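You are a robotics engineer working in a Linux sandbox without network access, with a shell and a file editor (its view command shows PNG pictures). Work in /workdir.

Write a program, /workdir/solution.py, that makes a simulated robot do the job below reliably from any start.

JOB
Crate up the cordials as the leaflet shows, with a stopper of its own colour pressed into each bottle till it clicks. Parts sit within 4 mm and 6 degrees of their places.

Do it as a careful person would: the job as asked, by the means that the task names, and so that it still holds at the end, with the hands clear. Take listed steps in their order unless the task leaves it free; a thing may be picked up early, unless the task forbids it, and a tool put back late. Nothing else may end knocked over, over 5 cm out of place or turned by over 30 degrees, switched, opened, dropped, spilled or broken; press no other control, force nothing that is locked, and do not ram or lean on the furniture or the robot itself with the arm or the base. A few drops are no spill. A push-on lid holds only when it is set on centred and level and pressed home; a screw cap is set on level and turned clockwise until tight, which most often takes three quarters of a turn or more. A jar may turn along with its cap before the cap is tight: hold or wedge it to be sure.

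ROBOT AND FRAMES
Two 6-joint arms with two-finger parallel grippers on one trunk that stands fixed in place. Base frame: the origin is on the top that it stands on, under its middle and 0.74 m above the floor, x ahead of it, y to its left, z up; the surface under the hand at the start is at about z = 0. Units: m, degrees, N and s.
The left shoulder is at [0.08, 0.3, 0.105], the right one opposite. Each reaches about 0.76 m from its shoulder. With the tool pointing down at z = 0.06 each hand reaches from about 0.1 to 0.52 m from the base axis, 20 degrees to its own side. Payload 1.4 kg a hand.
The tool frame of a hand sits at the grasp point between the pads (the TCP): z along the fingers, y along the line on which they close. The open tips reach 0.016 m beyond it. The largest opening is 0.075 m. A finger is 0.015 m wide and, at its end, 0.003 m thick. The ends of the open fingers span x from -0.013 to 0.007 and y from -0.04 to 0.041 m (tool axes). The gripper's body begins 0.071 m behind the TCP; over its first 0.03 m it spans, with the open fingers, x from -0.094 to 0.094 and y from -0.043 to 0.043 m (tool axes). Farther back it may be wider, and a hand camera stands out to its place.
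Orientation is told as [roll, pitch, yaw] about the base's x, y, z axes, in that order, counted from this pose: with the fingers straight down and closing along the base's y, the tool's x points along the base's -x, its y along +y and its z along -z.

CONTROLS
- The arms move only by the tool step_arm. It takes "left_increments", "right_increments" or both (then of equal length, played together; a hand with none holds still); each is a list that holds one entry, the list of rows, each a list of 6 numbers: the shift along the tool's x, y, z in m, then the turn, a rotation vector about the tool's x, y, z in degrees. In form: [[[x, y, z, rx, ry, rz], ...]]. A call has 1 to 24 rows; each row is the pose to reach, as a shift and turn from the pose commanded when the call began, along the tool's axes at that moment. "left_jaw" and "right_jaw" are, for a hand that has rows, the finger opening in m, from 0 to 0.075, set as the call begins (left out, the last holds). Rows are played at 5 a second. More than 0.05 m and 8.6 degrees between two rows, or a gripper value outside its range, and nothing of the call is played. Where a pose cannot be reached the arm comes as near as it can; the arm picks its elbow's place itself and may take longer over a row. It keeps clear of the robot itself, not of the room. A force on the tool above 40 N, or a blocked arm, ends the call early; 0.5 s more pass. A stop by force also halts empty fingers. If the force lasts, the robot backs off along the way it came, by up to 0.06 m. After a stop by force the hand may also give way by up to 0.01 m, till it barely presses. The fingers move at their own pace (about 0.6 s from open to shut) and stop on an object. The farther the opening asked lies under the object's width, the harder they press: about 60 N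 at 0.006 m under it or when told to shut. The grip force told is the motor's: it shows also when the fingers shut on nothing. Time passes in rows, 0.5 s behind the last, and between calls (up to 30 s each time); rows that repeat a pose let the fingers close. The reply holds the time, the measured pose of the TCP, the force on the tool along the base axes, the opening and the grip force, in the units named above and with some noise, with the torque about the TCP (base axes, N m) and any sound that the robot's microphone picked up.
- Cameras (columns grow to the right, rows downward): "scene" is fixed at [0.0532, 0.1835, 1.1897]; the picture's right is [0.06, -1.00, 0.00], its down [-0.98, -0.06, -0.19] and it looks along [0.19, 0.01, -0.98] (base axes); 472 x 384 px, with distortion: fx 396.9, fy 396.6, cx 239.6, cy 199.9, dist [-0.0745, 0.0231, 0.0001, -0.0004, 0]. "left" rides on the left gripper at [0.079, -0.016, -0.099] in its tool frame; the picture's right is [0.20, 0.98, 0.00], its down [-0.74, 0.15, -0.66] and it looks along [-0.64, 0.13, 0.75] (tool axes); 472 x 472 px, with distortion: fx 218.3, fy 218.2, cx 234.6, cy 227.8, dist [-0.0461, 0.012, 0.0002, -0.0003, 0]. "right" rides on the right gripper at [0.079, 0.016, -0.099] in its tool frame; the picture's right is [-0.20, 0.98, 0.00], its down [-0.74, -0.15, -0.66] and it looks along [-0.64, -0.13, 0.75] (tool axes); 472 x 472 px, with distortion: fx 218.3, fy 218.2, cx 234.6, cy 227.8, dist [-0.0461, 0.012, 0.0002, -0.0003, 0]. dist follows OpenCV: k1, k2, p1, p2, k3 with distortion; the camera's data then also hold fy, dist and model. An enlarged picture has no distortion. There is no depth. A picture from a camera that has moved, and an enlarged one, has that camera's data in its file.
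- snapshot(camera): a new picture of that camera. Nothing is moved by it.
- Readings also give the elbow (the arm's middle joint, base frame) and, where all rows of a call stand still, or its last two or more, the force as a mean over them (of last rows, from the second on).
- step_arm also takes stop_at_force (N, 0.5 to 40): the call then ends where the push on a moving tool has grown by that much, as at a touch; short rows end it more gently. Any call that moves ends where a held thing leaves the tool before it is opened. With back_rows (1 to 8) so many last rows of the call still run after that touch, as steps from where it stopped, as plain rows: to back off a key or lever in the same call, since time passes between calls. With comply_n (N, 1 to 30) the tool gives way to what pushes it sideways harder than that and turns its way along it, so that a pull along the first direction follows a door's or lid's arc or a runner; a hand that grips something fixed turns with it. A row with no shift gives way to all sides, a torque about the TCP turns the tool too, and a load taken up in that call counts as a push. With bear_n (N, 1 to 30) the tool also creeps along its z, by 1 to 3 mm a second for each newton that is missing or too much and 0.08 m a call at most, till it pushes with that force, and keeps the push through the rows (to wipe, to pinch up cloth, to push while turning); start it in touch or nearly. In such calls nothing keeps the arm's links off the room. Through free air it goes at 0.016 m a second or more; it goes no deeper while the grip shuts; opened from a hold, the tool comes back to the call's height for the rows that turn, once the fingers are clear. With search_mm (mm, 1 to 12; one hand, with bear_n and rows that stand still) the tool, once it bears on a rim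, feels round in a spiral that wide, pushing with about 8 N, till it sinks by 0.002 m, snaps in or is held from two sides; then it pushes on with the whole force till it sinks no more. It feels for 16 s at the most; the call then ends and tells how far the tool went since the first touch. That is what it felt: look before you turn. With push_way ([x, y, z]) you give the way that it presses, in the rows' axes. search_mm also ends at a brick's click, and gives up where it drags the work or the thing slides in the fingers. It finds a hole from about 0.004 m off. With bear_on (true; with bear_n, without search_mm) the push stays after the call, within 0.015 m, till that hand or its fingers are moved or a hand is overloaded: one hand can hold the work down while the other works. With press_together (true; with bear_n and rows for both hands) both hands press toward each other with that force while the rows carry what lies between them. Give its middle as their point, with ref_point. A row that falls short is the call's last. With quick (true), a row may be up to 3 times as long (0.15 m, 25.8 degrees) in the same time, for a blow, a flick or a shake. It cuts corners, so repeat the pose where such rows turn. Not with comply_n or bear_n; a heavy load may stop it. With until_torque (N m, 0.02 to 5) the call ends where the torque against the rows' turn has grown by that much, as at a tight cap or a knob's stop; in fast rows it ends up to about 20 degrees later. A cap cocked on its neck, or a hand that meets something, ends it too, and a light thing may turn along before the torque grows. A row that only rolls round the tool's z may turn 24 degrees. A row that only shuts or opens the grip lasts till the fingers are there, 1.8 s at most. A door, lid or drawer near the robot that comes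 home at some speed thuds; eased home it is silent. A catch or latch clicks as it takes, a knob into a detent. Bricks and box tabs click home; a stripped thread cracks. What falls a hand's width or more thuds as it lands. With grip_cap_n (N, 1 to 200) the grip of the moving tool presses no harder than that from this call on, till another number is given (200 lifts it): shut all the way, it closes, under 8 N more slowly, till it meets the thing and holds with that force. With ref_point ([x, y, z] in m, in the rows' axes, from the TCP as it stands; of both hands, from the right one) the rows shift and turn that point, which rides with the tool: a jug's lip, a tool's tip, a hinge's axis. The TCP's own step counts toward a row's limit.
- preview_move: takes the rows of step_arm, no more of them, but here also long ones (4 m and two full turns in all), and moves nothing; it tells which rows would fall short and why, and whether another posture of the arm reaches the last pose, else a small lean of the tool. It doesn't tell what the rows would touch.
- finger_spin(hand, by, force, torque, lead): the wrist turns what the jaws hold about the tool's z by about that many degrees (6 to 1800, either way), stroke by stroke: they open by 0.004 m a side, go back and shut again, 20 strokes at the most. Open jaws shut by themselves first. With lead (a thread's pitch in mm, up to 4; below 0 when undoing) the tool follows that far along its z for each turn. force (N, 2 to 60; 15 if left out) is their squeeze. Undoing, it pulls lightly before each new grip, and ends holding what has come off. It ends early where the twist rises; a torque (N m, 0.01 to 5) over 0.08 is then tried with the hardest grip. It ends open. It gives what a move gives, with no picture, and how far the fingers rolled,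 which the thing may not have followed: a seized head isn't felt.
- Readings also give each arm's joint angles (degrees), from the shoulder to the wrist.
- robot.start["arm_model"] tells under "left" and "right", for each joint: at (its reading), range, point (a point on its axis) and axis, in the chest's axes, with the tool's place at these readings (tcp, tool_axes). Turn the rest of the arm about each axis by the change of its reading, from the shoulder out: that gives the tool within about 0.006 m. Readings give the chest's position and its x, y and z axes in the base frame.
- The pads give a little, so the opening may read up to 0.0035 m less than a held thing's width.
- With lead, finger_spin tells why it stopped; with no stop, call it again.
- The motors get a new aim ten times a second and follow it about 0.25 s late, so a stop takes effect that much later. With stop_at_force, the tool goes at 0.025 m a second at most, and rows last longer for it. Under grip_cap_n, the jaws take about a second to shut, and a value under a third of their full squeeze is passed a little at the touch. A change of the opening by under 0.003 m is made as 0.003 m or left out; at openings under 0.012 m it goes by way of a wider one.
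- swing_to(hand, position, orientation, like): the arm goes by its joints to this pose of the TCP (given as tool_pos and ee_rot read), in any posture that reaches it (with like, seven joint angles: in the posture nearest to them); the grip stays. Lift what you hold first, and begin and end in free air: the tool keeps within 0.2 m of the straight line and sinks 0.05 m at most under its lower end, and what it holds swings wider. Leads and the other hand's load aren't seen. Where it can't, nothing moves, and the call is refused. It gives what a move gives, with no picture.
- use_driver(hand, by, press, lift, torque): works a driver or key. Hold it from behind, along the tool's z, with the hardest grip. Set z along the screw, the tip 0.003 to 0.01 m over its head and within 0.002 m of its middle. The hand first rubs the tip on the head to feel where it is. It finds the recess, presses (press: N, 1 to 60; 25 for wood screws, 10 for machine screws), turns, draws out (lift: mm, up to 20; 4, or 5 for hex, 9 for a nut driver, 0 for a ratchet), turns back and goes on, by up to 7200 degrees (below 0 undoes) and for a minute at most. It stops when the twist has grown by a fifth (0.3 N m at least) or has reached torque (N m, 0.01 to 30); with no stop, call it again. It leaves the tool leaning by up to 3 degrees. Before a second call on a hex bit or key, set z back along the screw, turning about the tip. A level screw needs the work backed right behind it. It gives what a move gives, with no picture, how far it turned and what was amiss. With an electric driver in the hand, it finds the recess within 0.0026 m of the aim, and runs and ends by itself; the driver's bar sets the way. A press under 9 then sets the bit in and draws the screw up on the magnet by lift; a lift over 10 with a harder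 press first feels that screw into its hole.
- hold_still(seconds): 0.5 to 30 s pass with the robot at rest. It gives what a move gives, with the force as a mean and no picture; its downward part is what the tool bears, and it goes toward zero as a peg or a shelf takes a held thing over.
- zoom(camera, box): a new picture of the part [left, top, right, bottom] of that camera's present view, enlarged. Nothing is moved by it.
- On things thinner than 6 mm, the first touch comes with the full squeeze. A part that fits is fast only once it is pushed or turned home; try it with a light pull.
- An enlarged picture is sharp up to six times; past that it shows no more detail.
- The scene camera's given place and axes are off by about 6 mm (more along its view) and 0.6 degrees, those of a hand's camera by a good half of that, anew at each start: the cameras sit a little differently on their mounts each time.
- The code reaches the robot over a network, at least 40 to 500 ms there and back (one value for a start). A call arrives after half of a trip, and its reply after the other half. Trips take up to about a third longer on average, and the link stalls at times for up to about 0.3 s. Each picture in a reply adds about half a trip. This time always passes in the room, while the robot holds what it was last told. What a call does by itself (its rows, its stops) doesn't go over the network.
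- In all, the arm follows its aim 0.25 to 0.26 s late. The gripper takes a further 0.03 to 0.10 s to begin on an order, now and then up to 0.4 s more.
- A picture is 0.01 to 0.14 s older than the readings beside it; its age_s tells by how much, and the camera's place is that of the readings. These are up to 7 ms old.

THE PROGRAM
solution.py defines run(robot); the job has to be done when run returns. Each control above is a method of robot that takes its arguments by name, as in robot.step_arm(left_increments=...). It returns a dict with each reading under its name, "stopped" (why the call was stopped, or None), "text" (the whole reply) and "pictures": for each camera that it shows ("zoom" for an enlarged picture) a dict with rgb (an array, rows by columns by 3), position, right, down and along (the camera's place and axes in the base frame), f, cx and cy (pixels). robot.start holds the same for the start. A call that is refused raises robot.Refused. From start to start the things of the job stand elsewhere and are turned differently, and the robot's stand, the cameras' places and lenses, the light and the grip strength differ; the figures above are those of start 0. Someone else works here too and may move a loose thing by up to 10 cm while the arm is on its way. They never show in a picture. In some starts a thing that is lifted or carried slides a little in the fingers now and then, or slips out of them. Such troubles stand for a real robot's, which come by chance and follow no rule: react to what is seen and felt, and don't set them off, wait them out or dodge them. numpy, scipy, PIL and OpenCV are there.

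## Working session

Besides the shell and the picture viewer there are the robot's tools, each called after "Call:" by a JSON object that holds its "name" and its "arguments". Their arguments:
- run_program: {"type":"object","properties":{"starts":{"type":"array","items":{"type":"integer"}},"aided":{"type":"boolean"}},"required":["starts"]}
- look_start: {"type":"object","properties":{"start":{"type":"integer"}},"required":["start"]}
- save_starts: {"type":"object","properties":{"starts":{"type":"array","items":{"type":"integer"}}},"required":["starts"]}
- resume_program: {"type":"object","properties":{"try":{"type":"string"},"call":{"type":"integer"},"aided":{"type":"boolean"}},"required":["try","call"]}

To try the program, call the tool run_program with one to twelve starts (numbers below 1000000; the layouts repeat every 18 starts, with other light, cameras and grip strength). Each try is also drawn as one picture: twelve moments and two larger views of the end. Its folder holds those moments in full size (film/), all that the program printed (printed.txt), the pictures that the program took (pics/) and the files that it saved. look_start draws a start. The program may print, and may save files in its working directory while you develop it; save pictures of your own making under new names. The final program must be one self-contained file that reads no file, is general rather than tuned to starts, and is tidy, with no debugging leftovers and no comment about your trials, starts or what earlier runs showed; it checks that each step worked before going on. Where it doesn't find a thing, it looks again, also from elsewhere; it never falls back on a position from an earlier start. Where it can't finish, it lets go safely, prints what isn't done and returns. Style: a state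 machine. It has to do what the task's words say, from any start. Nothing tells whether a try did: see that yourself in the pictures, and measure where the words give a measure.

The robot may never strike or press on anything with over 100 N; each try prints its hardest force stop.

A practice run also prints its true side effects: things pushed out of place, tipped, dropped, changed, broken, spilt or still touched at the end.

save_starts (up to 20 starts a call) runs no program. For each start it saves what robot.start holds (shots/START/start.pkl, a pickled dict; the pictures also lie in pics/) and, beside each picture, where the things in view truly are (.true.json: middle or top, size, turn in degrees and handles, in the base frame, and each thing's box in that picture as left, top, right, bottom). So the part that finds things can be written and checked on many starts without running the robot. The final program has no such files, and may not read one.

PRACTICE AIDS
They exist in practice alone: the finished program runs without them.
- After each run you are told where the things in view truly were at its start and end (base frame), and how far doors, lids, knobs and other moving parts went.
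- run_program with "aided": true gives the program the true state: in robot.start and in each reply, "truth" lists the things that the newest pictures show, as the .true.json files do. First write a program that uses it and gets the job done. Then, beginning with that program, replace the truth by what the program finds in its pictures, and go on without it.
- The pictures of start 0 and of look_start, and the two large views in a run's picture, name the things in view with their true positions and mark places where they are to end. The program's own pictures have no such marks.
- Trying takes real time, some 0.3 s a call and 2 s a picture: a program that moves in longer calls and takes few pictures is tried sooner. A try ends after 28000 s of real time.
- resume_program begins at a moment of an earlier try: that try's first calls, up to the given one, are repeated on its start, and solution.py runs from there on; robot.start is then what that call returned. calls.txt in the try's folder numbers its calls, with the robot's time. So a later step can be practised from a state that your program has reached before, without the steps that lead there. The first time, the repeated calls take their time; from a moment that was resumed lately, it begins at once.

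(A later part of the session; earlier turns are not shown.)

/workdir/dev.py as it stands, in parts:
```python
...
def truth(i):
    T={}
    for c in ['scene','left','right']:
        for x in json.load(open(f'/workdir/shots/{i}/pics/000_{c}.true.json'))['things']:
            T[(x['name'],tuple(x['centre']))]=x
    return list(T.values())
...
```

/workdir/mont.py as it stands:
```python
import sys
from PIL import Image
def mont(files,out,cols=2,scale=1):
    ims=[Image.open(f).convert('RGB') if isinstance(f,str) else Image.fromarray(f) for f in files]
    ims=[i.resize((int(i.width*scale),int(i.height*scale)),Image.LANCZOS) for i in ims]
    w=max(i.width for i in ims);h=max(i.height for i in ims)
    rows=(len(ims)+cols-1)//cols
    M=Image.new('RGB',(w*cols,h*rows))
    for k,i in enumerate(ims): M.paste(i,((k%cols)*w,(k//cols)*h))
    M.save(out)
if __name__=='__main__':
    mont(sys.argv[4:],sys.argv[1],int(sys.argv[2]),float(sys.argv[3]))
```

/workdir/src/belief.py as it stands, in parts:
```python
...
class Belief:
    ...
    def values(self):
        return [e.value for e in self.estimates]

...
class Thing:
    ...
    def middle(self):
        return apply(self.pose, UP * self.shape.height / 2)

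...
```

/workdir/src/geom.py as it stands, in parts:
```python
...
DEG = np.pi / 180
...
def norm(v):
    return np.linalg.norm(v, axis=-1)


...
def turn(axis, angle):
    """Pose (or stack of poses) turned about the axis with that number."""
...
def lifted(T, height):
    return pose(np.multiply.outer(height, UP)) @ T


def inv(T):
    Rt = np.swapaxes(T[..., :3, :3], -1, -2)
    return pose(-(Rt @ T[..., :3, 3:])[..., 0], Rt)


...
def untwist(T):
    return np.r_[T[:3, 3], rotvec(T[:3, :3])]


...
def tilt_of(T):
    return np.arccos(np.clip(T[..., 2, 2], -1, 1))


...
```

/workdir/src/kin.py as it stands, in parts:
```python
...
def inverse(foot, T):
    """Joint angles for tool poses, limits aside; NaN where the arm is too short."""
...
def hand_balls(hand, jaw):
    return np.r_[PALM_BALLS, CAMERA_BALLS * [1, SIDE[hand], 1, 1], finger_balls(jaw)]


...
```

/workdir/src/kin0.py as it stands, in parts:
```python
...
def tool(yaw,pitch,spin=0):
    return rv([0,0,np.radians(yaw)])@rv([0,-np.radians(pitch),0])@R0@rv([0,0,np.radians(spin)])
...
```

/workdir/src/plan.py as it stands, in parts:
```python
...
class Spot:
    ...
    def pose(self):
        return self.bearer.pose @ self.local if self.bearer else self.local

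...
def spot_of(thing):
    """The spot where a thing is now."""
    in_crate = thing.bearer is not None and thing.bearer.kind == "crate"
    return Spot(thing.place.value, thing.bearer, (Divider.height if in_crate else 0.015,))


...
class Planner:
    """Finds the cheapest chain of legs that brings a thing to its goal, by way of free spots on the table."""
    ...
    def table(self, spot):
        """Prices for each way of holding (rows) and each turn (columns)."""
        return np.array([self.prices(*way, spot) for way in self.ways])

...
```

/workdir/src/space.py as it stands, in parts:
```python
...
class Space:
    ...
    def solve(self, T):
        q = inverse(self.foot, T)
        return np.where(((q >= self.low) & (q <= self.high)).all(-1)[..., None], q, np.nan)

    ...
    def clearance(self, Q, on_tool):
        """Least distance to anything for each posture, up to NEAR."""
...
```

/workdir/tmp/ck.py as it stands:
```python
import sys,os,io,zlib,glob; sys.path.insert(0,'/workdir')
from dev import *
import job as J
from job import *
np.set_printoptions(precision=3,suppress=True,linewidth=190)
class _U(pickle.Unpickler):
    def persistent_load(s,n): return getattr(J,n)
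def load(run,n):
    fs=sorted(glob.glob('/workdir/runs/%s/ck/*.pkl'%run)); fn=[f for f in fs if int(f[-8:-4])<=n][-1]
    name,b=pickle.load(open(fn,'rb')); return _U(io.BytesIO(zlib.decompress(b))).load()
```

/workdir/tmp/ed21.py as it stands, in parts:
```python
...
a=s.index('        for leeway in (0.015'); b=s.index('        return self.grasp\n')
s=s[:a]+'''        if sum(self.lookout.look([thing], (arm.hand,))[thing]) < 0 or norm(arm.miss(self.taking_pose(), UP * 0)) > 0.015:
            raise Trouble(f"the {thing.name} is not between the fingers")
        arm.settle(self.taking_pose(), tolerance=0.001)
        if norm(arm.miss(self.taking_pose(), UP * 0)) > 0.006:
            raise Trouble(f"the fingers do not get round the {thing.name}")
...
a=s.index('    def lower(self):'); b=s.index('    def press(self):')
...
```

View /workdir/runs/020_start0/film.png

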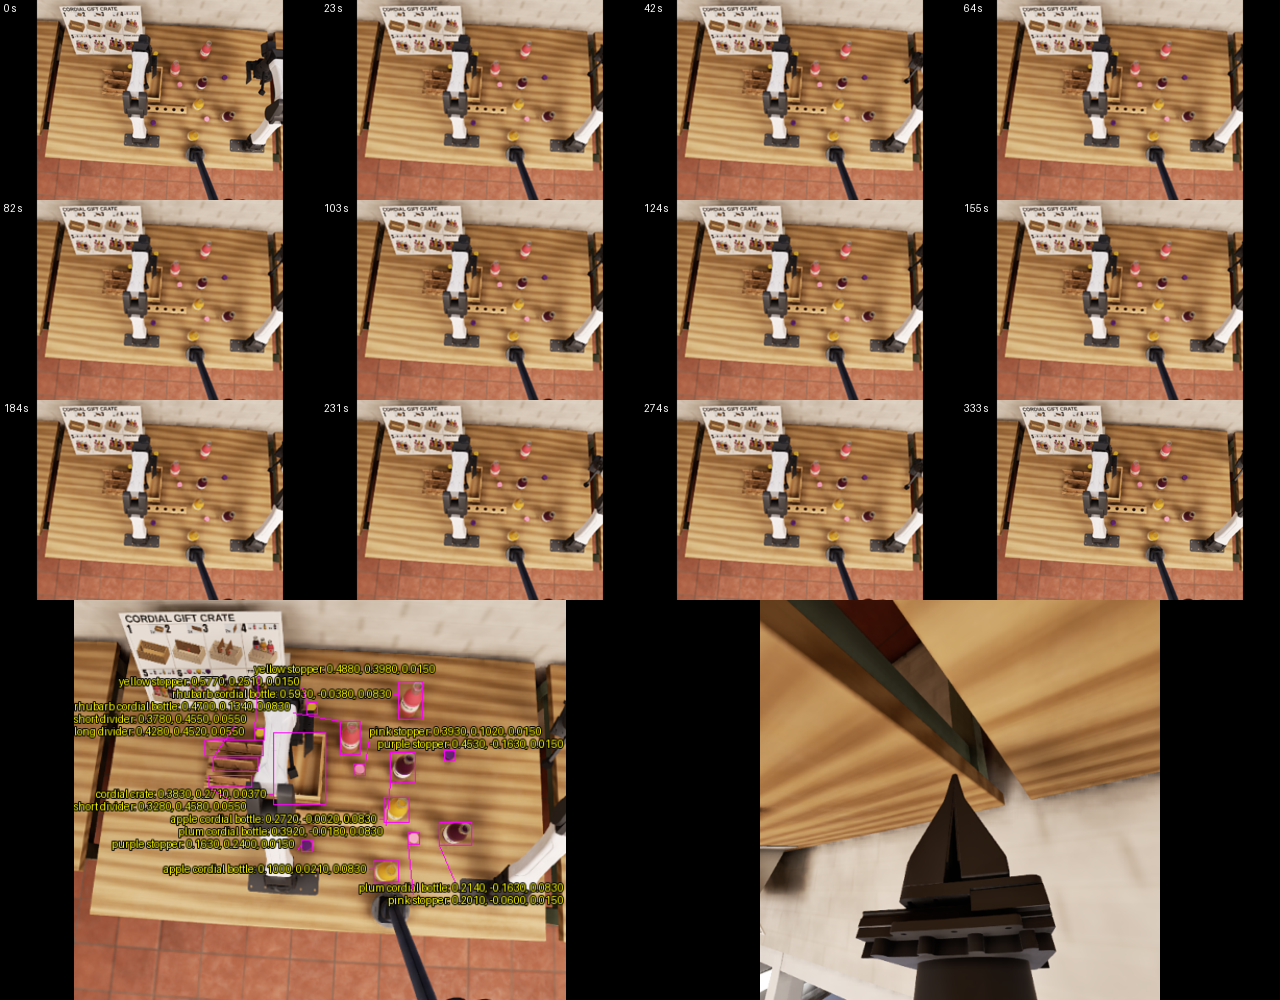

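```bash
cd /workdir && sed 's/  */ /g' runs/020_start0/printed.txt | awk '/^0.58 44 [CDEF]/{p=1} /^0.58 44 G/{p=0} p' | cut -c1-170; sed 's/  */ /g' runs/020_start0/printed.txt | awk '/^0.58 44 A/{p=1} /^0.58 44 B/{p=0} p' | cut -c1-170; grep -n "TABLE_POINTS\b" src/survey.py; for i in 0 1 2 3 4 5 6 7 8 9 10 11 12 13 14 15 16 17; do ./py -c "
from dev import *
p=json.load(open('shots/$i/pics/000_scene.json')); T=truth($i); C=np.array([x['centre'] for x in T])
print($i,np.round(p['position'],3),C[:,:2].min(0),C[:,:2].max(0))"; done
```

```text
0.58 44 C [-19.9 44.6 -13.1 -77.3 -0.1 0.1]
 5 dt 7.0 F [ 0. -0.5 6.9] dq [ 0.1 2.1 2.2 3.5 -0.1 0.2] dev 50 pos [ 613. -500.3 20.7] 
 7 dt 0.7 F [ 2.2 -1.5 8.3] dq [0. 2.9 2.7 5.1 0.1 0.2] dev 68 pos [ 612.7 -500.4 20.3] 
 10 dt 0.8 F [ 3.4 -1.9 11.5] dq [0. 4.4 2.6 8.7 0.2 0.1] dev 93 pos [ 611.8 -500.7 18.9] 
 13 dt 1.3 F [1.1 1. 0.8] dq [ 0.1 5.9 3.5 12.5 0.1 0.1] dev 128 pos [ 616.5 -502.6 25.2] stopped in row 1 (right hand): the arm was blocked (hand on 
0.58 44 D [-19.9 44.6 -13.1 -77.3 -0.1 0.1]
 5 dt 5.4 F [-3.3 1.1 6.2] dq [0. 2.5 1.2 4.3 0.2 0.1] dev 49 pos [ 611.8 -500.2 20.9] 
 8 dt 1.9 F [-1.3 0. 9.4] dq [0. 3.6 2.1 6.7 0.2 0.1] dev 75 pos [ 611.4 -500.3 19.5] 
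 12 dt 2.2 F [-2.8 0.6 11.6] dq [0.1 5.2 3.1 9.7 0.2 0. ] dev 108 pos [ 609.2 -500.4 17.2] 
 16 dt 2.7 F [0.7 0.1 1.2] dq [ 0. 7.2 4.3 14.4 0.2 0.1] dev 150 pos [ 614.2 -501.4 23.6] stopped in row 3 (right hand): the arm was blocked (hand on 
0.58 44 E [-20. 44.6 -13.1 -77.3 -0. -0. ]
 5 dt 5.5 F [-2.9 0.7 6.6] dq [ 0.1 2.4 1.6 3.8 0.1 -0. ] dev 49 pos [ 611.3 -502. 20.8] 
 8 dt 1.2 F [1. 0.1 9.4] dq [ 0. 3.6 2.2 6.5 0.2 -0. ] dev 75 pos [ 611. -501.3 19.6] 
 12 dt 1.2 F [-0.4 0.6 12.8] dq [ 0. 5.1 3.4 9.4 0.3 -0.1] dev 108 pos [ 609.2 -501.1 17.4] 
 16 dt 1.7 F [ 0.4 -0.1 1.1] dq [ 0. 7. 4.5 14.3 0.2 -0. ] dev 151 pos [ 614.4 -502.3 23.7] stopped in row 3 (right hand): the arm was blocked (hand on 
0.58 44 F [-20. 44.6 -13.1 -77.3 0. -0. ]
 5 dt 5.1 F [ 5.3 -2.4 6.3] dq [ 0. 2.4 1.5 4.2 0.1 -0. ] dev 50 pos [ 612.4 -501.6 21.1] 
 8 dt 1.2 F [ 0.2 -0.7 9.2] dq [-0. 3.5 2.2 6.8 0.2 -0. ] dev 76 pos [ 612. -500.8 19.4] 
 12 dt 1.2 F [-0.6 -0.2 14.5] dq [ 0. 5.1 3.1 10.1 0.3 -0.1] dev 109 pos [ 610.4 -500.9 17.1] 
 16 dt 1.7 F [-1.3 0.5 0.9] dq [-0. 7.1 4.1 14.7 0.2 -0. ] dev 150 pos [ 614.2 -501.5 22.8] stopped in row 3 (right hand): the arm was blocked (hand on 
0.58 44 A [-20.1 44.6 -13.1 -77.3 -0.1 0.1]
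 5 dt 31.0 F [0.2 1. 1.5] dq [ 0. 0.8 0.5 0.5 -0.3 0.1] dev 13 pos [ 592.7 -494. -9.1] 
 8 dt 1.2 F [ 3.2 -0.3 4.4] dq [-0.1 1.6 0.9 1.9 -0.3 0. ] dev 28 pos [ 585.6 -491. -18.6] 
 10 dt 1.2 F [ 5.3 -1.8 6.5] dq [-0.1 2.3 1.5 3.5 -0.3 0. ] dev 46 pos [ 585.5 -490.9 -19.4] 
 12 dt 1.3 F [ 5.1 -1.3 6.9] dq [ 0. 3. 2. 3.2 -0.2 0.1] dev 53 pos [ 577.2 -488.6 -25.1] 
 14 dt 1.2 F [ 8.1 -3.3 11.8] dq [-0.1 3.8 2.4 4.7 -0.2 0. ] dev 69 pos [ 576. -487.9 -26.4] 
 16 dt 1.1 F [ 7.1 -2.5 12.9] dq [ 0.1 4.5 3. 6.3 -0.2 0.1] dev 85 pos [ 575.1 -488.8 -27.4] 
 18 dt 1.3 F [ 8.1 -2.8 15.2] dq [ 0.1 5.3 3.6 7.7 -0.1 0.1] dev 100 pos [ 573.7 -488.2 -28.4] 
 20 dt 1.2 F [ 9. -3.1 16.4] dq [ 0.1 6. 3.9 8.6 -0.1 0.2] dev 110 pos [ 568.9 -486.8 -32.5] 
 22 dt 1.1 F [ 8.2 -3.1 18.5] dq [ 0.1 6.6 4.3 9. -0.2 0.1] dev 119 pos [ 563.2 -484.5 -36.8] 
 24 dt 1.2 F [10.4 -3.6 20.4] dq [ 0.1 7.1 5.2 9.6 -0.2 0.2] dev 130 pos [ 559.5 -483.3 -39.9] 
 26 dt 1.2 F [ 9.1 -3.8 22.6] dq [ 0.3 7.9 5.5 10.5 0. 0.7] dev 141 pos [ 554.6 -483.1 -42.7] 
 28 dt 1.3 F [11.4 -5.8 24.2] dq [ 0.5 8.6 6.1 11.3 0.1 1.1] dev 152 pos [ 550.2 -483.8 -45.2] 
 30 dt 1.2 F [12.2 -5. 26.3] dq [ 0.5 9.3 6.5 13.1 0.2 1.1] dev 166 pos [ 549.7 -483.9 -46.3] 
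 32 dt 1.6 F [ 1. -2.3 6.7] dq [ 0.5 10.7 7.7 15.4 -0.1 1.3] dev 192 pos [ 556.7 -485.7 -37.3] stopped in row 3 (right hand): the arm was blocked (hand on 
6:TABLE_POINTS = corners(np.arange(0.06, 0.77, 0.03), np.arange(-0.66, 0.67, 0.03), [0.0])
58:        Y = apply(self.back, TABLE_POINTS)
202:        self.chances = np.exp(-norm(TABLE_POINTS - [0.35, 0, 0]) ** 4 / 0.6 ** 4)
216:        self.chances += np.exp(-norm(TABLE_POINTS - thing.middle * [1, 1, 0]) ** 2 / 0.15 ** 2) + 0.05
229:        uv = lens.pixels(TABLE_POINTS)
325:        Y = apply(paints.back, TABLE_POINTS)
0 [0.053 0.184 1.19 ] [ 0.1   -0.163] [0.593 0.458]
1 [-0.145 -0.632  1.172] [ 0.129 -0.265] [0.621 0.455]
2 [-0.212  0.006  1.476] [ 0.13 -0.46] [0.576 0.304]
3 [0.085 0.23  1.051] [ 0.111 -0.396] [0.621 0.278]
4 [ 0.017 -0.245  1.139] [ 0.146 -0.524] [0.544 0.119]
5 [-0.274  0.779  1.181] [ 0.146 -0.308] [0.64  0.393]
6 [-0.005  0.329  1.111] [ 0.119 -0.142] [0.609 0.51 ]
7 [-0.018  0.09   1.132] [ 0.106 -0.222] [0.648 0.498]
8 [ 0.043 -0.467  1.126] [ 0.114 -0.473] [0.751 0.196]
9 [0.127 0.954 0.834] [ 0.105 -0.252] [0.525 0.507]
10 [-0.282  0.655  1.122] [ 0.158 -0.392] [0.58  0.294]
11 [0.121 0.307 1.07 ] [ 0.139 -0.295] [0.567 0.354]
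12 [-0.051 -0.374  1.454] [ 0.144 -0.628] [0.531 0.105]
13 [0.084 0.234 1.106] [ 0.125 -0.516] [0.608 0.193]
14 [0.012 0.177 1.144] [ 0.142 -0.395] [0.552 0.248]
15 [0.003 0.974 0.977] [ 0.102 -0.49 ] [0.535 0.173]
16 [ 0.108 -0.004  1.089] [ 0.163 -0.632] [0.552 0.121]
17 [-0.052 -0.088  1.413] [ 0.157 -0.484] [0.567 0.221]
```

```bash
cd /workdir && ./lg 019_start41 570 670 | grep -v "fit scene 0\|fit right 0\|fit left 0" | cut -c1-170 | awk '$1>=597 || /APPROACH/' | head -90
```

```text
 597 glide l miss [-1.3 -0.6 -0.1] h 20.9 push 0.0 F [ 3. -2. 1.] jaw 28.8 tilt 0.3
 598 glide l miss [-1.3 -0.5 -2.9] h 18.1 push 0.0 F [ 2. -2. 3.] jaw 28.8 tilt 0.3
 599 glide l miss [-0.9 -0.3 0.6] h 21.6 push 0.0 F [-2. 0. -1.] jaw 28.8 tilt 0.1
 600 glide l miss [ 1.4 -0.9 -0.8] h 20.2 push 0.0 F [ 0. -2. 2.] jaw 28.8 tilt 0.4
 600 LOWER
 601 glide l miss [0.7 0.5 1.1] h 16.2 push 0.0 F [ 4. -2. 2.] jaw 28.8 tilt 0.2
 602 glide l miss [0.1 0.9 0.7] h 10.9 push 0.0 F [ 4. -2. 2.] jaw 28.8 tilt 0.2
 603 glide l miss [0.3 1. 1.9] h 4.9 push 0.0 F [ 3. -1. 1.] jaw 28.8 tilt 0.5
 604 glide l miss [ 1.9 -0.5 3.8] h 1.8 push 0.0 F [ 1. -1. 3.] jaw 28.8 tilt 0.7
 605 glide l miss [ 2.3 -0.9 8.5] h 1.5 push 0.0 F [ 3. -1. 4.] jaw 28.8 tilt 1.7
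 606 glide l miss [0.5 0.1 2.2] h 1.7 push 5.0 F [-4. 3. 2.] jaw 28.8 tilt 0.5
 606 PRESS
 607 glide l miss [0.2 0. 0.1] h 1.8 push 8.0 F [-2. 1. 5.] jaw 28.8 tilt 0.2
 608 glide l miss [-0.6 -0.6 -0. ] h 1.7 push 10.0 F [ 2. -1. 10.] jaw 28.8 tilt 0.2
 609 glide l miss [-1.2 0.1 -0.6] h 1.1 push 12.0 F [ 2. -1. 12.] jaw 28.8 tilt 0.3
 610 glide l miss [-1.3 0.6 -0.9] h 0.8 push 14.0 F [-2. 0. 12.] jaw 28.8 tilt 0.1
 611 glide l miss [-1.2 0.7 -0.9] h 0.8 push 16.0 F [-1. 1. 14.] jaw 28.8 tilt 0.1
 612 glide l miss [-0.8 1.1 -0.9] h 0.8 push 18.0 F [-2. 1. 15.] jaw 28.8 tilt 0.3
 613 glide l miss [-2. 0.7 -2.8] h -1.0 push 20.0 F [-1. 1. 18.] jaw 28.8 tilt 0.6
 614 glide l miss [-1.9 0.7 -5. ] h -3.2 push 22.0 F [ 0. 0. 19.] jaw 28.8 tilt 1.0
 615 glide l miss [-2. 0.9 -5. ] h -3.3 push 24.0 F [ 1. -0. 20.] jaw 28.8 tilt 1.0
 616 glide l miss [-2.1 0.5 -6.9] h -5.2 push 26.0 F [ 2. -1. 23.] jaw 28.8 tilt 1.2
 617 glide l miss [-2.2 -0.2 -6.8] h -5.1 push 28.0 F [ 0. -2. 24.] jaw 28.8 tilt 1.2
 618 STOPPED stopped in row 5 (left hand): the arm was blocked; the commanded pose is now the measured one
 619 RELEASE
 620 glide l miss [0.1 0.3 0.1] h 1.6 push 0.1 F [-2. 0. -0.] jaw 28.8 tilt 0.0
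 622 glide l miss [-0.5 -0.2 -0.7] push 0.0 F [-5. 2. -3.] jaw 51.8 tilt 0.1
 622 VERIFY
 624 fit left stopper n55 s0.78 err[-14.8 12.7 0.1] tilt 0.7/0
 624 fit right stopper n25 s0.71 err[-14.7 12.9 0.1] tilt 0.6/0
 624 TROUBLE the plum stopper did not click
 624 RECOVER
 625 CHOOSE
 625 APPROACH plum stopper [460.3 105.9 175.1] left lean 36 [ 0. 0. 27.] price 0.9 to [459.8 106.3 158.7]
 626 go right [ 25. -4. 3. -55. 30. 29.] miss [ 0.9 -2.6 3.5]
 627 go left [-25. 22. -30. -28. -6. -7.] miss [ 1.4 2.8 -0.5]
 630 go left [-25. 22. -30. -28. -6. -7.] miss [0.2 1. 1. ]
 630 REACH
 631 fit left stopper n53 s0.77 err[-14.3 13.3 0.1] tilt 0.7/0
 632 glide l miss [-0.2 -0.4 -1.6] push 0.0 F [ 4. -2. 2.] jaw 51.8 tilt 0.6
 633 fit left stopper n53 s0.88 err[-14. 13.5 0.2] tilt 0.9/0
 634 glide l miss [-1.4 -2.3 -2. ] push 0.0 F [ 4. -2. 2.] jaw 51.8 tilt 0.6
 635 glide l miss [-0.4 -0.9 -1.2] push 0.0 F [ 3. -1. 1.] jaw 51.8 tilt 0.3
 636 glide l miss [-0.3 -1.1 -0.5] push 0.0 F [ 3. -2. 1.] jaw 51.8 tilt 0.2
 637 glide l miss [-0.3 -0.1 0.3] push 0.0 F [ 4. -2. 3.] jaw 51.8 tilt 0.4
 637 GRASP
 638 LIFT
 639 glide l miss [0.3 0.3 1.6] h 30.6 push 0.0 F [-4. 1. -4.] jaw 28.8 tilt 0.4
 640 fit left stopper n68 s0.76 err[-12.8 12.9 -0.2] tilt 2.1/0 | bottle n58 s0.56 err[-15.6 13.1 -0.3] tilt 0.7/0 miss [ 2.6 -0.1 30.6]
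 641 CARRY
 642 go left [-24. 23. -33. -25. -6. -7.] miss [-0.2 -0.5 1.5]
 642 ALIGN
 645 fit left stopper n68 s0.78 err[-13.1 12.5 -0.5] tilt 0.1/2 | bottle n71 s0.52 err[-15.4 13. -0.4] tilt 0.7/0 miss [ 0.5 -0.4 35.5]
 645 fit right stopper n70 s0.30 err[-13.3 12.5 -0.5] tilt 0.4/2 | bottle n50 s0.41 err[-15.5 12.9 -0.6] tilt 0.8/0 miss [ 0.2 -0.2 35.6]
 646 glide l miss [-1.1 -0.5 2.2] h 23.2 push 0.0 F [ 2. -1. 2.] jaw 28.8 tilt 0.4
 647 glide l miss [ 0.1 0.1 -1.8] h 19.2 push 0.0 F [ 4. -2. 3.] jaw 28.8 tilt 0.2
 649 fit left stopper n69 s0.80 err[-13.5 12.2 0.1] tilt 1.0/3 | bottle n54 s0.47 err[-16. 13.3 -0.2] tilt 0.4/0 miss [ 0.8 -0. 18.8]
 649 fit right stopper n69 s0.33 err[-14.4 12.6 0.3] tilt 1.7/3 | bottle n53 s0.46 err[-16.6 13.6 -0.1] tilt 0.4/0 miss [ 0.2 0.3 19. ]
 650 glide l miss [ 0.1 -0.1 -0.7] h 20.3 push 0.0 F [ 4. -1. 2.] jaw 28.8 tilt 0.5
 650 LOWER
 651 glide l miss [ 0.8 0.2 -1. ] h 14.3 push 0.0 F [ 0. -0. -1.] jaw 28.8 tilt 0.2
 652 glide l miss [-0.1 0.2 0.9] h 11.2 push 0.0 F [ 1. -2. 1.] jaw 28.8 tilt 0.2
 653 glide l miss [ 1.4 -0.4 1.9] h 4.9 push 0.0 F [ 4. -2. 2.] jaw 28.8 tilt 0.4
 654 glide l miss [ 1.5 -0.2 3.2] h 1.2 push 0.0 F [ 3. -2. 1.] jaw 28.8 tilt 0.7
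 655 glide l miss [ 3.7 -1. 7.4] h 0.4 push 0.0 F [-2. -0. 3.] jaw 28.8 tilt 1.7
 656 glide l miss [ 2. -0.6 3. ] h 1.4 push 5.0 F [-2. 2. 2.] jaw 28.8 tilt 0.9
 656 PRESS
 657 glide l miss [ 1.8 -0.1 -0. ] h 1.4 push 8.0 F [-2. 1. 7.] jaw 28.8 tilt 0.4
 658 glide l miss [ 1.5 -0.4 0.1] h 1.5 push 10.0 F [0. 0. 8.] jaw 28.8 tilt 0.4
 659 glide l miss [ 0.3 -1.1 -0.3] h 1.1 push 12.0 F [-1. 0. 10.] jaw 28.8 tilt 0.2
 660 glide l miss [ 0.1 -0.7 -0.4] h 1.1 push 14.0 F [ 2. -2. 13.] jaw 28.8 tilt 0.2
 661 glide l miss [-0.1 -0.4 -1.1] h 0.4 push 16.0 F [-2. 2. 13.] jaw 28.8 tilt 0.1
 662 glide l miss [-0.1 -0.6 -0.4] h 1.0 push 18.0 F [-1. 1. 15.] jaw 28.8 tilt 0.1
 663 glide l miss [ 0. -0.5 -0.6] h 0.8 push 20.0 F [-1. -0. 16.] jaw 28.8 tilt 0.2
 664 glide l miss [-1. -0. -2.7] h -1.3 push 22.0 F [-1. -0. 20.] jaw 28.8 tilt 0.5
 665 glide l miss [-1. -0.1 -3.2] h -1.8 push 24.0 F [-1. -1. 20.] jaw 28.8 tilt 0.5
 666 glide l miss [-0.7 -0. -6.6] h -5.2 push 26.0 F [-0. -0. 20.] jaw 28.8 tilt 1.0
 667 glide l miss [-0.8 -0.1 -6.7] h -5.3 push 28.0 F [-2. -1. 21.] jaw 28.8 tilt 1.0
 668 glide l miss [-0.9 -0.1 -6.8] h -5.3 push 30.0 F [ 2. -2. 25.] jaw 28.8 tilt 1.0
 669 TEXT heard: snap
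 669 glide l miss [-0.4 -0.4 -7.5] h -6.1 push 32.0 F [-0. -1. 24.] jaw 28.8 tilt 0.9
 669 RELEASE
 670 glide l miss [3.3 0.4 6.1] h 0.0 push 0.1 F [ 2. -0. 1.] jaw 28.8 tilt 1.1
```

```bash
cd /workdir && grep "APPROACH" runs/019_start53/log.txt | cut -c1-5,12-150 | sed 's/  */ /g'; ./lg 019_start53 236 275 | grep -v "fit scene 0\|fit right 0\|fit left 0" | cut -c1-170; ./lg 019_start53 580 596 | grep -v "fit scene 0\|fit right 0\|fit left 0" | cut -c1-170
```

```text
 62 APPROACH crate [ 565.7 -203.8 36.9] right lean 0 [-91.5 -28. 74. ] price 1.0 to [ 528.7 -203.8 -0.1]
 89 APPROACH long divider [351.6 172.3 55. ] right lean 52 [-58. 0. 80.] price 2.9 to [ 530.8 -203.1 7.9]
 136 APPROACH short divider [266.5 223.7 54.8] right lean 36 [-34. 0. 80.] price 1.7 to [ 553.2 -222.4 8.1]
 185 APPROACH short divider [309. 197.7 55. ] right lean 44 [-34. 0. 80.] price 2.2 to [ 505.8 -187.7 7.9]
 234 APPROACH rhubarb bottle [316.7 -95.6 82.6] right lean 52 [ 0. 0. 153.] price 1.5 to [ 593.5 -217.8 8.1]
 290 APPROACH rhubarb bottle [315.8 -97.1 82.5] right lean 52 [ 0. 0. 153.] price 1.5 to [ 593.4 -217.9 8.1]
 345 APPROACH apple bottle [ 333. -452.2 82.4] right lean 52 [ 0. 0. 153.] price 1.4 to [ 546.1 -182.3 7.9]
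 396 APPROACH plum bottle [ 159.5 -217.6 82.4] right lean 36 [ 0. 0. 153.] price 1.1 to [ 500. -147.5 7.8]
 436 APPROACH plum bottle [ 169. -481.4 82.4] right lean 44 [ 0. 0. 153.] price 1.2 to [ 557.7 -266.4 8.1]
 488 APPROACH apple bottle [ 432.6 -428.9 82.5] right lean 36 [ 0. 0. 153.] price 0.7 to [ 510.6 -230.2 7.9]
 536 APPROACH rhubarb bottle [ 195. -409.1 82.5] right lean 36 [ 0. 0. 153.] price 0.7 to [ 464.3 -194.3 7.7]
 577 APPROACH rhubarb stopper [ 346.5 -353.1 14.8] right lean 44 [ 0. 0. 27.5] price 1.4 to [ 597.7 -218.3 158.7]
 621 APPROACH rhubarb stopper [ 350.8 -354. 14.8] right lean 44 [ 0. 0. 27.5] price 1.5 to [ 598.3 -219.1 158.7]
 665 APPROACH rhubarb stopper [ 355.6 -355.8 14.7] right lean 44 [ 0. 0. 27.5] price 1.5 to [ 598.5 -219.9 158.7]
 236 go right [ 36. -22. 23. -52. 4. 3.] miss [ 0.8 -0.9 -1.8]
 239 go right [ 36. -24. 33. -60. 4. 3.] miss [-0.1 -0.9 -1.3]
 239 REACH
 240 fit right bottle n108 s0.70 err[-2.6 1.1 -0.4] tilt 0.1/0
 241 glide r miss [-0.9 0.9 -0.2] push 0.0 F [1. 1. 2.] jaw 56.1 tilt 0.3
 242 fit right bottle n115 s0.69 err[-2.5 1.2 -0.4] tilt 0.1/0
 243 glide r miss [-1.4 0.5 -0.2] push 0.0 F [-1. 1. -3.] jaw 56.1 tilt 0.1
 244 glide r miss [-0.7 1.1 0.4] push 0.0 F [-3. -0. -1.] jaw 56.1 tilt 0.2
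 245 glide r miss [ 0.1 -0.1 0.3] push 0.0 F [-2. 0. -1.] jaw 56.1 tilt 0.2
 245 GRASP
 246 LIFT
 247 STOPPED stopped in row 13 (right hand): the held thing left the tool; the commanded pose is now the measured one
 248 TROUBLE the right arm was stopped
 248 RECOVER
 248 LOST rhubarb bottle [324.5 -90.7 122.8]
 250 TRACE
 253 fit left bottle n49 s0.13 err[ 274.8 -119.8 7.6] tilt 0.2/0
 253 fit right bottle n25 s0.00 err[ 275.2 -119.3 7.6] tilt 0.2/0
 253 fit scene bottle n74 s0.08 err[ 274.7 -120.2 7.6] tilt 0.2/0
 253 NEG rhubarb bottle left seen 0.56 match -0.94 n49 s0.13 err[ 274.7 -120.2 7.6] tilt 0.2/0
 253 NEG rhubarb bottle scene seen 0.54 match -0.98 n74 s0.08 err[ 274.7 -120.2 7.6] tilt 0.2/0
 253 SEARCH
 265 fit scene 
 265 FOUND rhubarb bottle scene [315.9 -96.6 82.5] err[-2.1 1.4 -0.5] tilt 0.0/0
 275 fit scene bottle n43 s0.61 err[-2. 1.4 -0.5] tilt 0.0/0
 580 go right [-12. -23. 18. -38. 2. 2.] miss [-0. 1.9 -0.4]
 583 go right [-12. -24. 56. -74. 2. 2.] miss [-0.7 1.1 -0.9]
 583 REACH
 584 fit right stopper n71 s0.62 err[-3.7 -0.6 -0.2] tilt 0.0/0
 585 glide r miss [-1.1 0.5 -1.1] push 0.0 F [-3. 2. -1.] jaw 51.7 tilt 0.2
 586 glide r miss [0.2 0.3 1.3] push 0.0 F [-1. 0. 2.] jaw 51.7 tilt 0.1
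 587 fit right stopper n77 s0.55 err[-2.6 -0.7 -0.2] tilt 0.0/0
 588 glide r miss [-0.1 -0. 0. ] push 0.0 F [-0. 0. 2.] jaw 51.7 tilt 0.2
 588 GRASP
 589 LIFT
 590 glide r miss [ 0.6 -0.6 -2. ] h -133.4 push 0.0 F [ 1. -1. -3.] jaw 28.6 tilt 0.2
 591 fit right stopper n68 s0.69 err[-1.4 -2.1 -0. ] tilt 3.4/0 miss [-246.6 -138.1 -133.2]
 592 CARRY
 592 TROUBLE the rhubarb stopper can't be set down as it is held
 592 RECOVER
 592 LIFT
 593 glide r miss [ 0.8 0.3 -0.8] h -131.9 push 0.0 F [-0. -0. -2.] jaw 28.6 tilt 0.2
 594 fit right stopper n68 s0.70 err[-0.9 -1.2 -0.7] tilt 3.6/1 miss [-246.1 -138.1 -131.8]
 595 CARRY
 595 TROUBLE the rhubarb stopper can't be set down as it is held
 595 RECOVER
 595 LIFT
 596 glide r miss [ 0.4 -0.2 -1.6] h -131.4 push 0.0 F [-0. -1. -2.] jaw 28.6 tilt 0.1
```

```bash
cd /workdir && ./lg 019_start36 418 440 | grep -v "fit scene 0\|fit right 0\|fit left 0" | cut -c1-170;  ./lg 019_start36 484 500 | grep -v "fit scene 0\|fit right 0\|fit left 0" | cut -c1-170; echo; ./lg 019_start45 60 165 | grep -v "fit \|glide\|THING\|zero" | cut -c1-170; echo;  ./lg 019_start41 872 900 | grep -v "fit \|glide" | cut -c1-170
```

```text
 419 go left [-56. -1. 7. -40. 3. 6.] miss [-1.1 1.6 -0.5]
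 420 NEG apple bottle scene seen 0.29 match -0.59 n0 s0.00 err[ 3.8 0.6 -0.5] tilt 0.1/0
 421 fit left bottle n132 s0.58 err[ 4. 0.6 -0.5] tilt 0.1/0
 423 go left [-56. -1. 7. -40. 3. 6.] miss [-1.1 0.9 -0.2]
 423 REACH
 424 fit left bottle n128 s0.58 err[ 4. 0.7 -0.5] tilt 0.1/0
 425 glide l miss [-0.6 -1.8 0.2] push 0.0 F [ 2. -3. 1.] jaw 56.4 tilt 0.4
 426 fit left bottle n117 s0.64 err[ 4.1 0.7 -0.5] tilt 0.1/0
 427 glide l miss [-1. -1.6 0.2] push 0.0 F [ 0. -2. 0.] jaw 56.4 tilt 0.4
 428 glide l miss [-0.2 -0.6 -0.1] push 0.0 F [ 2. -3. 2.] jaw 56.4 tilt 0.1
 428 GRASP
 429 LIFT
 430 STOPPED stopped in row 9 (left hand): the held thing left the tool; the commanded pose is now the measured one
 431 TROUBLE the left arm was stopped
 431 RECOVER
 431 LOST apple bottle [283.9 -14.4 111.7]
 433 TRACE
 435 fit right bottle n21 s0.13 err[-8.6 59.7 -0.9] tilt 0.0/0
 435 fit scene bottle n91 s0.09 err[-9.1 58.9 -0.9] tilt 0.0/0
 435 NEG apple bottle scene seen 0.61 match -0.99 n91 s0.09 err[-9.1 58.9 -0.9] tilt 0.0/0
 435 SEARCH
 484 glide l miss [-0.2 -0.3 -0.1] push 0.0 F [-0. -1. 1.] jaw 55.7 tilt 0.2
 485 glide l miss [ 0.4 -0.2 -0.4] push 0.0 F [ 1. -2. 2.] jaw 55.7 tilt 0.3
 486 fit left bottle n123 s0.62 err[ 3.9 0.1 -0.6] tilt 0.1/0
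 486 GRASP
 487 LIFT
 488 glide l miss [ 0.7 -1.3 -0.7] h 18.7 push 0.0 F [-2. 3. -6.] jaw 26.9 tilt 0.3
 489 fit left bottle n117 s0.69 err[4.3 0.4 0.1] tilt 0.5/0 miss [-132.9 -304.1 20. ]
 490 CARRY
 492 TROUBLE the left arm finds no free way
 492 RECOVER
 492 LIFT
 493 glide l miss [ 0.6 0.3 -0.6] h 21.8 push 0.0 F [-2. 3. -7.] jaw 26.9 tilt 0.1
 494 fit left bottle n117 s0.69 err[ 4.3 -0.3 0.2] tilt 0.3/0 miss [-131.8 -305. 22.1]
 495 CARRY
 499 go left [ 8. 6. -20. -11. -26. -42.] miss [0.2 0.1 0.2]
 499 ALIGN

 62 CHOOSE
 62 APPROACH long divider [462.9 508.1 54.3] left lean -25 [-58. 0. 80.] price 6.9 to [360.8 198.8 7.5]
 64 go left [ 21. 34. -47. -5. 26. -91.] miss [-0.5 -2.8 0.7]
 67 go left [ 21. 46. -41. -4. 26. -91.] miss [-0.9 -1.5 -0.5]
 67 REACH
 76 GRASP
 77 LIFT
 81 CARRY
 84 TROUBLE the left arm finds no free way
 84 RECOVER
 84 LIFT
 88 CARRY
 89 TROUBLE the left arm finds no free way
 89 RECOVER
 89 LIFT
 93 CARRY
 94 TROUBLE the left arm finds no free way
 94 RECOVER
 94 LIFT
 98 CARRY
 99 go left [ 21. 46. -40. -5. 26. -91.] miss [ 0.3 -2.7 1.4]
 99 ALIGN
 110 LOWER
 117 RELEASE
 120 VERIFY
 122 CHOOSE
 122 TROUBLE no way to bring a long divider to its place
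 122 RECOVER
 122 SEARCH
 134 CHOOSE
 134 APPROACH long divider [464.2 504.9 54.2] left lean -25 [-58. 0. 80.] price 7.2 to [361.1 195.1 7.5]
 136 go right [ 44. 7. -28. -8. 28. -4.] miss [ 2.1 -1.6 2.1]
 139 go left [ 21. 36. -46. -5. 26. -91.] miss [ 2.5 -6.4 2.1]
 142 go left [ 21. 47. -42. -3. 26. -91.] miss [ 0.3 -0.2 0.6]
 142 REACH
 151 GRASP
 152 LIFT
 156 CARRY
 158 TROUBLE the left arm finds no free way
 158 RECOVER
 158 LIFT
 162 CARRY

 874 VERIFY
 876 CHOOSE
 876 LOST apple stopper [136.5 344.8 13.1]
 876 TROUBLE no way to bring a apple stopper to its place
 876 RECOVER
 876 SEARCH
 900 FOUND apple stopper right [134.8 349.5 14.5] err[-20.2 8.5 -0.5] tilt 0.0/0
```

```bash
cd /workdir && cat > tmp/t4.py <<'E'
from ck import *
np.set_printoptions(precision=1,suppress=True,linewidth=220)
def why(pl,spot,top=8):
    out=[]
    for arm,hold in pl.ways:
        space=pl.spaces[arm]; tools=spot.pose@turn(2,pl.spins)@hold.tool
        Q=space.solve(lifted(tools[:,None],np.array([0,.3,1])*max(spot.rise,HOVER))); ok=~np.isnan(Q).any((1,2))
        if ok.any():
            room=space.clearance(Q[ok].reshape(-1,6),hand_balls(arm.hand,hold.opening)).reshape(-1,3); k=room.min(1).argmax()
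            out.append((room.min(1).max(),arm.hand,round(np.arctan2(hold.tool[0,2],-hold.tool[2,2])/DEG),room[k]*1e3,Q[ok][k,0]/DEG,ok.sum()))
    for o in sorted(out,key=lambda o:-o[0])[:top]: print('  ',o[1:])
if __name__=='__main__':
  for run,n,name,xy in (('019_start43',1125,'plum stopper',(.123,.283)),('019_start43',860,'plum stopper',(.123,.283)),('019_start44',780,'apple stopper',(.127,-.18)),('019_start41',870,'apple stopper',(.136,.345))):
    j=load(run,n); t=min([t for t in j.rig.things if t.name==name],key=lambda t:norm(t.middle[:2]-xy)); t.found=True
    print(run,t.middle*1e3,'axis',t.pose[:3,2],'feet',[a.foot.value[:3,3]*1e3 for a in j.rig.arms.values()])
    pl=Planner(j.rig,t); why(pl,spot_of(t)); print('  min price',pl.table(spot_of(t)).min())
E
./py tmp/t4.py; grep "LOST\|FOUND" runs/019_start44/log.txt | tail -24 | cut -c1-120 | head -8
```

```text
019_start43 [122.8 282.9  15.1] axis [-0.9 -0.4 -0.1] feet [array([ 40.3, 289.3,  -1.1]), array([  34.8, -314.3,    1. ])]
   ('left', -110, array([-3.7, -4.5, -7.2]), array([ -7. ,  -5. ,  51.9, -22.8,   8.2,  38.4]), np.int64(13))
   ('left', -90, array([-11. , -10.3, -10.8]), array([-33.7,   1.8,  51. , -17.8,  23.2,  68. ]), np.int64(14))
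   ('right', -90, array([-11. ,  -7.8,  -7.6]), array([ 72.7,  55.1, -30.5, -59.6,  23.2, -53.2]), np.int64(5))
   ('left', -70, array([-15. , -14.6, -14.9]), array([-54.3,  11.6,  51.2, -13.9,  31.3,  86.5]), np.int64(14))
   ('right', -70, array([-15.1, -16.7, -16.5]), array([  76.2,   41.9,    4.7, -101.9,    8.8,  -63.1]), np.int64(6))
   ('left', -135, array([-17.8, -19.2, -14.7]), array([ 18. ,  14.3,  46.2, -20.8, -10.9,  -1. ]), np.int64(11))
   ('right', -110, array([-21.7, -19.7,   1.7]), array([ 66.8,  70.4, -48. , -55.9,  54.5, -44.8]), np.int64(4))
   ('right', -55, array([-17.9, -20.1, -24.3]), array([  80.6,   42. ,   19.9, -131.4,   -5.4,  -70.3]), np.int64(7))
  min price inf
019_start43 [109.4 276.9  13.4] axis [0.9 0.4 0.2] feet [array([ 39.7, 289.2,  -1.2]), array([  35.5, -314.4,    1.6])]
   ('left', 60, array([ 2.6,  2.2, -1.2]), array([  2.4,  -7. ,  51.8, -24.2,   2.5,  26.3]), np.int64(12))
   ('left', 52, array([-3.7, -1.5, -0.1]), array([ 11.1,  -0.7,  50. , -23.7,  -4.5,  12.5]), np.int64(11))
   ('left', 70, array([-6.4, -8. , -9.2]), array([-17. ,  -3.1,  51.1, -20.4,  15. ,  53.8]), np.int64(13))
   ('left', 80, array([-10. ,  -9.2, -10.2]), array([-29.7,   2.3,  50.1, -17.2,  21.9,  69.1]), np.int64(13))
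   ('left', 44, array([-12.3,  -2.4,   2.4]), array([ 12.4,   8.4,  46.5, -21.4,  -5.5,  10.7]), np.int64(11))
   ('right', 70, array([-12.5,  -3.1,  -9.8]), array([ 69. ,  68.8, -52.5, -46.1,  42.1, -41.4]), np.int64(5))
   ('right', 80, array([-10. , -10.7, -12.8]), array([ 72.1,  59.7, -39.8, -51.9,  26.6, -47.5]), np.int64(6))
   ('left', 90, array([-13.7,  -7. ,  -9.5]), array([-40.7,  12.1,  48. , -13.2,  26.8,  82.4]), np.int64(14))
  min price inf
019_start44 [ 125.7 -187.7   14.4] axis [-0. -0. -1.] feet [array([ 62.7, 293.8,   0.9]), array([  59.8, -302.5,   -2.5])]
   ('right', 180, array([-0.4, 10.1, 21.7]), array([ 48.4, -15.6,  54. , -35.4,   2.1, -30.2]), np.int64(26))
   ('left', 180, array([-0.5, 10. , 14.4]), array([-76.4,  55.2, -39.8, -15. ,  -3.6,  84.6]), np.int64(7))
   ('left', -135, array([-3.9, -3.7, 18.2]), array([-71.7,  34.5,   4.2, -65.7, -41.1, -48.9]), np.int64(17))
   ('right', 145, array([-8.1, -2.5,  2.6]), array([ 82.6,  17.1,  38.1, -22. , -11.4,  23.3]), np.int64(35))
   ('right', -135, array([-8.2, -5.1, -8.4]), array([ 15.5, -21.3,  63.8, -26.3,  43.7, 107.6]), np.int64(14))
   ('left', 145, array([-11.3,  -0.8,   7.5]), array([-66.2,  42.3,  -2. , -49.4, -37.2, 108. ]), np.int64(6))
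   ('right', 128, array([-35.2, -33.4, -26. ]), array([114.5,  17.7,  51.7, -28.8, -30.2,  33.3]), np.int64(23))
   ('left', 128, array([-35.2, -33.4, -26. ]), array([-101.2,   43.2,    3.9,  -60.5,   47.4, -105.7]), np.int64(6))
  min price inf
019_start41 [136.5 344.8  13.1] axis [-0.2  0.9  0.5] feet [array([ 47.4, 308.7,  -2.7]), array([  68.8, -296.3,   -4. ])]
   ('left', -55, array([-1. ,  2.3,  3.3]), array([ 18.1,  -6.2,  48.7, -16.8,  -7.2, -81.1]), np.int64(13))
   ('left', -40, array([-1.8,  1.3,  3.3]), array([ 33. ,  -6. ,  48.4, -14.6, -15.6, -94.6]), np.int64(14))
   ('left', -25, array([-3. ,  0.8,  2.8]), array([  47.1,   -1.1,   47.7,  -11.3,  -22.9, -108.6]), np.int64(12))
   ('left', 60, array([-3.2, -0.7,  3.4]), array([ 39.3,  -6. ,  48.7, -17. ,   7.1,  79.9]), np.int64(15))
   ('left', 52, array([-3.5,  3.4,  5.7]), array([ 45.5,   3.6,  45.1, -14. ,   3.8,  80.9]), np.int64(14))
   ('left', 70, array([-3.6,  1.3,  2.5]), array([ 27.8,  -6.5,  49.2, -16.1,  12. ,  90.2]), np.int64(14))
   ('left', -70, array([-3.6,  2.4,  3.7]), array([  2.6,  -1.2,  48.8, -18.6,   0.2, -67.5]), np.int64(12))
   ('left', 44, array([-4.2,  2.8,  5.9]), array([ 52.3,   5.3,  45.5, -14.7,  -0.1,  75.4]), np.int64(15))
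  min price inf
  16   27s   FOUND plum stopper scene [159.5  32.1  14.5] err[ 0.5  7.1 -0.5] tilt 0.0/0
  16   27s   FOUND plum stopper scene [ 462.5 -213.4   14.5] err[ 1.5  4.6 -0.5] tilt 0.0/0
  16   27s   FOUND apple stopper scene [111.6 -88.3  14.5] err[-2.4  6.7 -0.5] tilt 0.0/0
  16   27s   FOUND rhubarb stopper scene [587.9  27.1  14.5] err[ 1.9  4.1 -0.5] tilt 0.0/0
  16   27s   FOUND rhubarb stopper scene [ 333.3 -300.    14.5] err[-0.7  4.  -0.5] tilt 0.0/0
 580 1162s   LOST apple stopper [ 115.3 -101.7   14.5]
 593 1176s   FOUND apple stopper scene [ 124.8 -189.5   14.5] err[-2.2 -9.5 -0.5] tilt 0.0/180
 789 1543s   LOST apple stopper [ 125.5 -187.8   14.5]
```

```bash
cd /workdir && cat > tmp/t5.py <<'E'
from t4 import *
j=load('019_start53',592); leg=j.leg; t=leg.thing; arm=leg.arm; pl=Planner(j.rig,t); spot=leg.target
for name,tool in (('planned',leg.hold.tool),('true',inv(t.place.value))):
    space=pl.spaces[arm]; tools=spot.pose@turn(2,pl.spins)@tool
    T=lifted(tools[:,None],np.array([0,.3,1])*max(spot.rise,HOVER)); Q=space.solve(T); ok=~np.isnan(Q).any((1,2))
    print(name,untwist(inv(leg.hold.tool)@tool)*np.repeat([1e3,1/DEG],3),ok.sum(),'tilt target',tilt_of(spot.pose)/DEG, 'lim',space.low/DEG,space.high/DEG)
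    q=inverse(space.foot,T); k=np.nanargmin(np.abs(q[:,0,4])+np.abs(q[:,0,5])); print(q[k]/DEG)
    if ok.any(): print(space.clearance(Q[ok].reshape(-1,6),hand_balls(arm.hand,leg.hold.opening)).reshape(-1,3)*1e3)
print([ (b.name,b.middle*1e3,tilt_of(b.pose)/DEG) for b in j.rig.things if b.kind=='bottle'])
E
./py tmp/t5.py; ./lg 019_start45 76 99 | grep -v "fit scene 0\|fit right 0\|fit left 0" | cut -c1-150;  ./lg 019_start45 156 200 | grep -v "fit \|glide" | cut -c1-150; ./py tmp/mos.py 9 9
```

```text
planned [0. 0. 0. 0. 0. 0.] 4 tilt target 1.1860300052931525 lim [-139.6  -86.   -68.2 -147.3  -68.1 -114.2] [137.4 117.   83.8  -2.3  68.9 118.8]
[[  7.1  34.  -35.1 -40.3   4.3   4.2]
 [  7.1  35.1 -39.3 -37.1   4.3   4.2]
 [  7.1  39.3 -52.5 -28.2   4.3   4.2]]
[[12.4 13.4 30. ]
 [11.8 13.4 30. ]
 [11.9 13.4 30. ]
 [11.7 13.4 30. ]]
true [ 0.3 -0.  -0.7 -0.3  2.9  0.3] 0 tilt target 1.1860300052931525 lim [-139.6  -86.   -68.2 -147.3  -68.1 -114.2] [137.4 117.   83.8  -2.3  68.9 118.8]
[[  8.8  38.1 -43.4 -33.2  -3.3  -4.8]
 [  8.8  39.8 -48.8 -29.5  -3.3  -4.8]
 [  8.8   nan   nan   nan  -3.3  -4.8]]
[('plum bottle', array([ 501.6, -147.7,   89.6]), np.float64(1.5225136080679205)), ('plum bottle', array([ 560.6, -266.2,   90.6]), np.float64(0.49393156379369246)), ('apple bottle', array([ 549.5, -181.7,   90.4]), np.float64(1.6004432826610981)), ('apple bottle', array([ 514.2, -230.2,   90. ]), np.float64(0.7503894176134739)), ('rhubarb bottle', array([ 465.6, -193.3,   91.2]), np.float64(0.20102286330019267)), ('rhubarb bottle', array([ 596.6, -218.5,   90.7]), np.float64(1.1860300052931525))]
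 76 glide l miss [-0.3 0.6 0.1] push 0.0 F [5. 2. 2.] jaw 21.7 tilt 0.1
 76 GRASP
 77 LIFT
 78 glide l miss [1.4 0.2 1. ] h 31.8 push 0.0 F [-3. -1. -1.] jaw 3.1 tilt 0.2
 80 fit left long divider n56 s0.85 err[-1.6 -1. 0.8] tilt 1.0/0 miss [103.5 307.4 33.3]
 80 fit scene long divider n97 s0.83 err[-0.8 -0.1 0.2] tilt 0.6/0 miss [104.2 308.3 32.7]
 81 CARRY
 84 TROUBLE the left arm finds no free way
 84 RECOVER
 84 LIFT
 85 glide l miss [1.3 0.1 3.5] h 38.0 push 0.0 F [-3. -1. -0.] jaw 3.1 tilt 0.4
 87 fit left long divider n54 s0.68 err[-0.2 -0.9 -0.2] tilt 0.5/0 miss [105.8 308.4 38.3]
 87 fit scene long divider n97 s0.81 err[-0.2 -0.6 -0.3] tilt 0.5/0 miss [105.9 308.7 38.2]
 88 CARRY
 89 TROUBLE the left arm finds no free way
 89 RECOVER
 89 LIFT
 90 glide l miss [1.6 0.2 3.1] h 42.5 push 0.0 F [-6. -1. -2.] jaw 3.1 tilt 0.4
 92 fit left long divider n53 s0.70 err[-0. -1.5 -0.8] tilt 0.6/1 miss [107.3 308.7 42.7]
 92 fit scene long divider n97 s0.84 err[ 0.1 -1.4 -0.6] tilt 0.8/1 miss [107.5 308.8 42.9]
 93 CARRY
 94 TROUBLE the left arm finds no free way
 94 RECOVER
 94 LIFT
 95 glide l miss [1.4 0.3 3.5] h 47.8 push 0.0 F [-6. -2. -2.] jaw 3.1 tilt 0.4
 97 fit left long divider n53 s0.77 err[-0.7 -1.9 -1. ] tilt 1.4/1 miss [109. 309.5 47.5]
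 97 fit scene long divider n97 s0.83 err[-0.6 -1.9 -0.5] tilt 1.3/1 miss [109.2 309.3 48.1]
 98 CARRY
 99 go left [ 21. 46. -40. -5. 26. -91.] miss [ 0.3 -2.7 1.4]
 99 ALIGN
 156 CARRY
 158 TROUBLE the left arm finds no free way
 158 RECOVER
 158 LIFT
 162 CARRY
 170 go left [ -9. 6. 6. -19. -25. 106.] miss [ 0.5 3.3 -1.2]
 170 ALIGN
 171 TRUTH NEW stopper block [245. 200. 9.] -90.0 0
 173 BETTER long divider [-1.4 0.4 -5.3 -0.6 0.4 0.4] err[-2.2 -4.2 4.1] tilt 1.3/5
 185 LOWER
```

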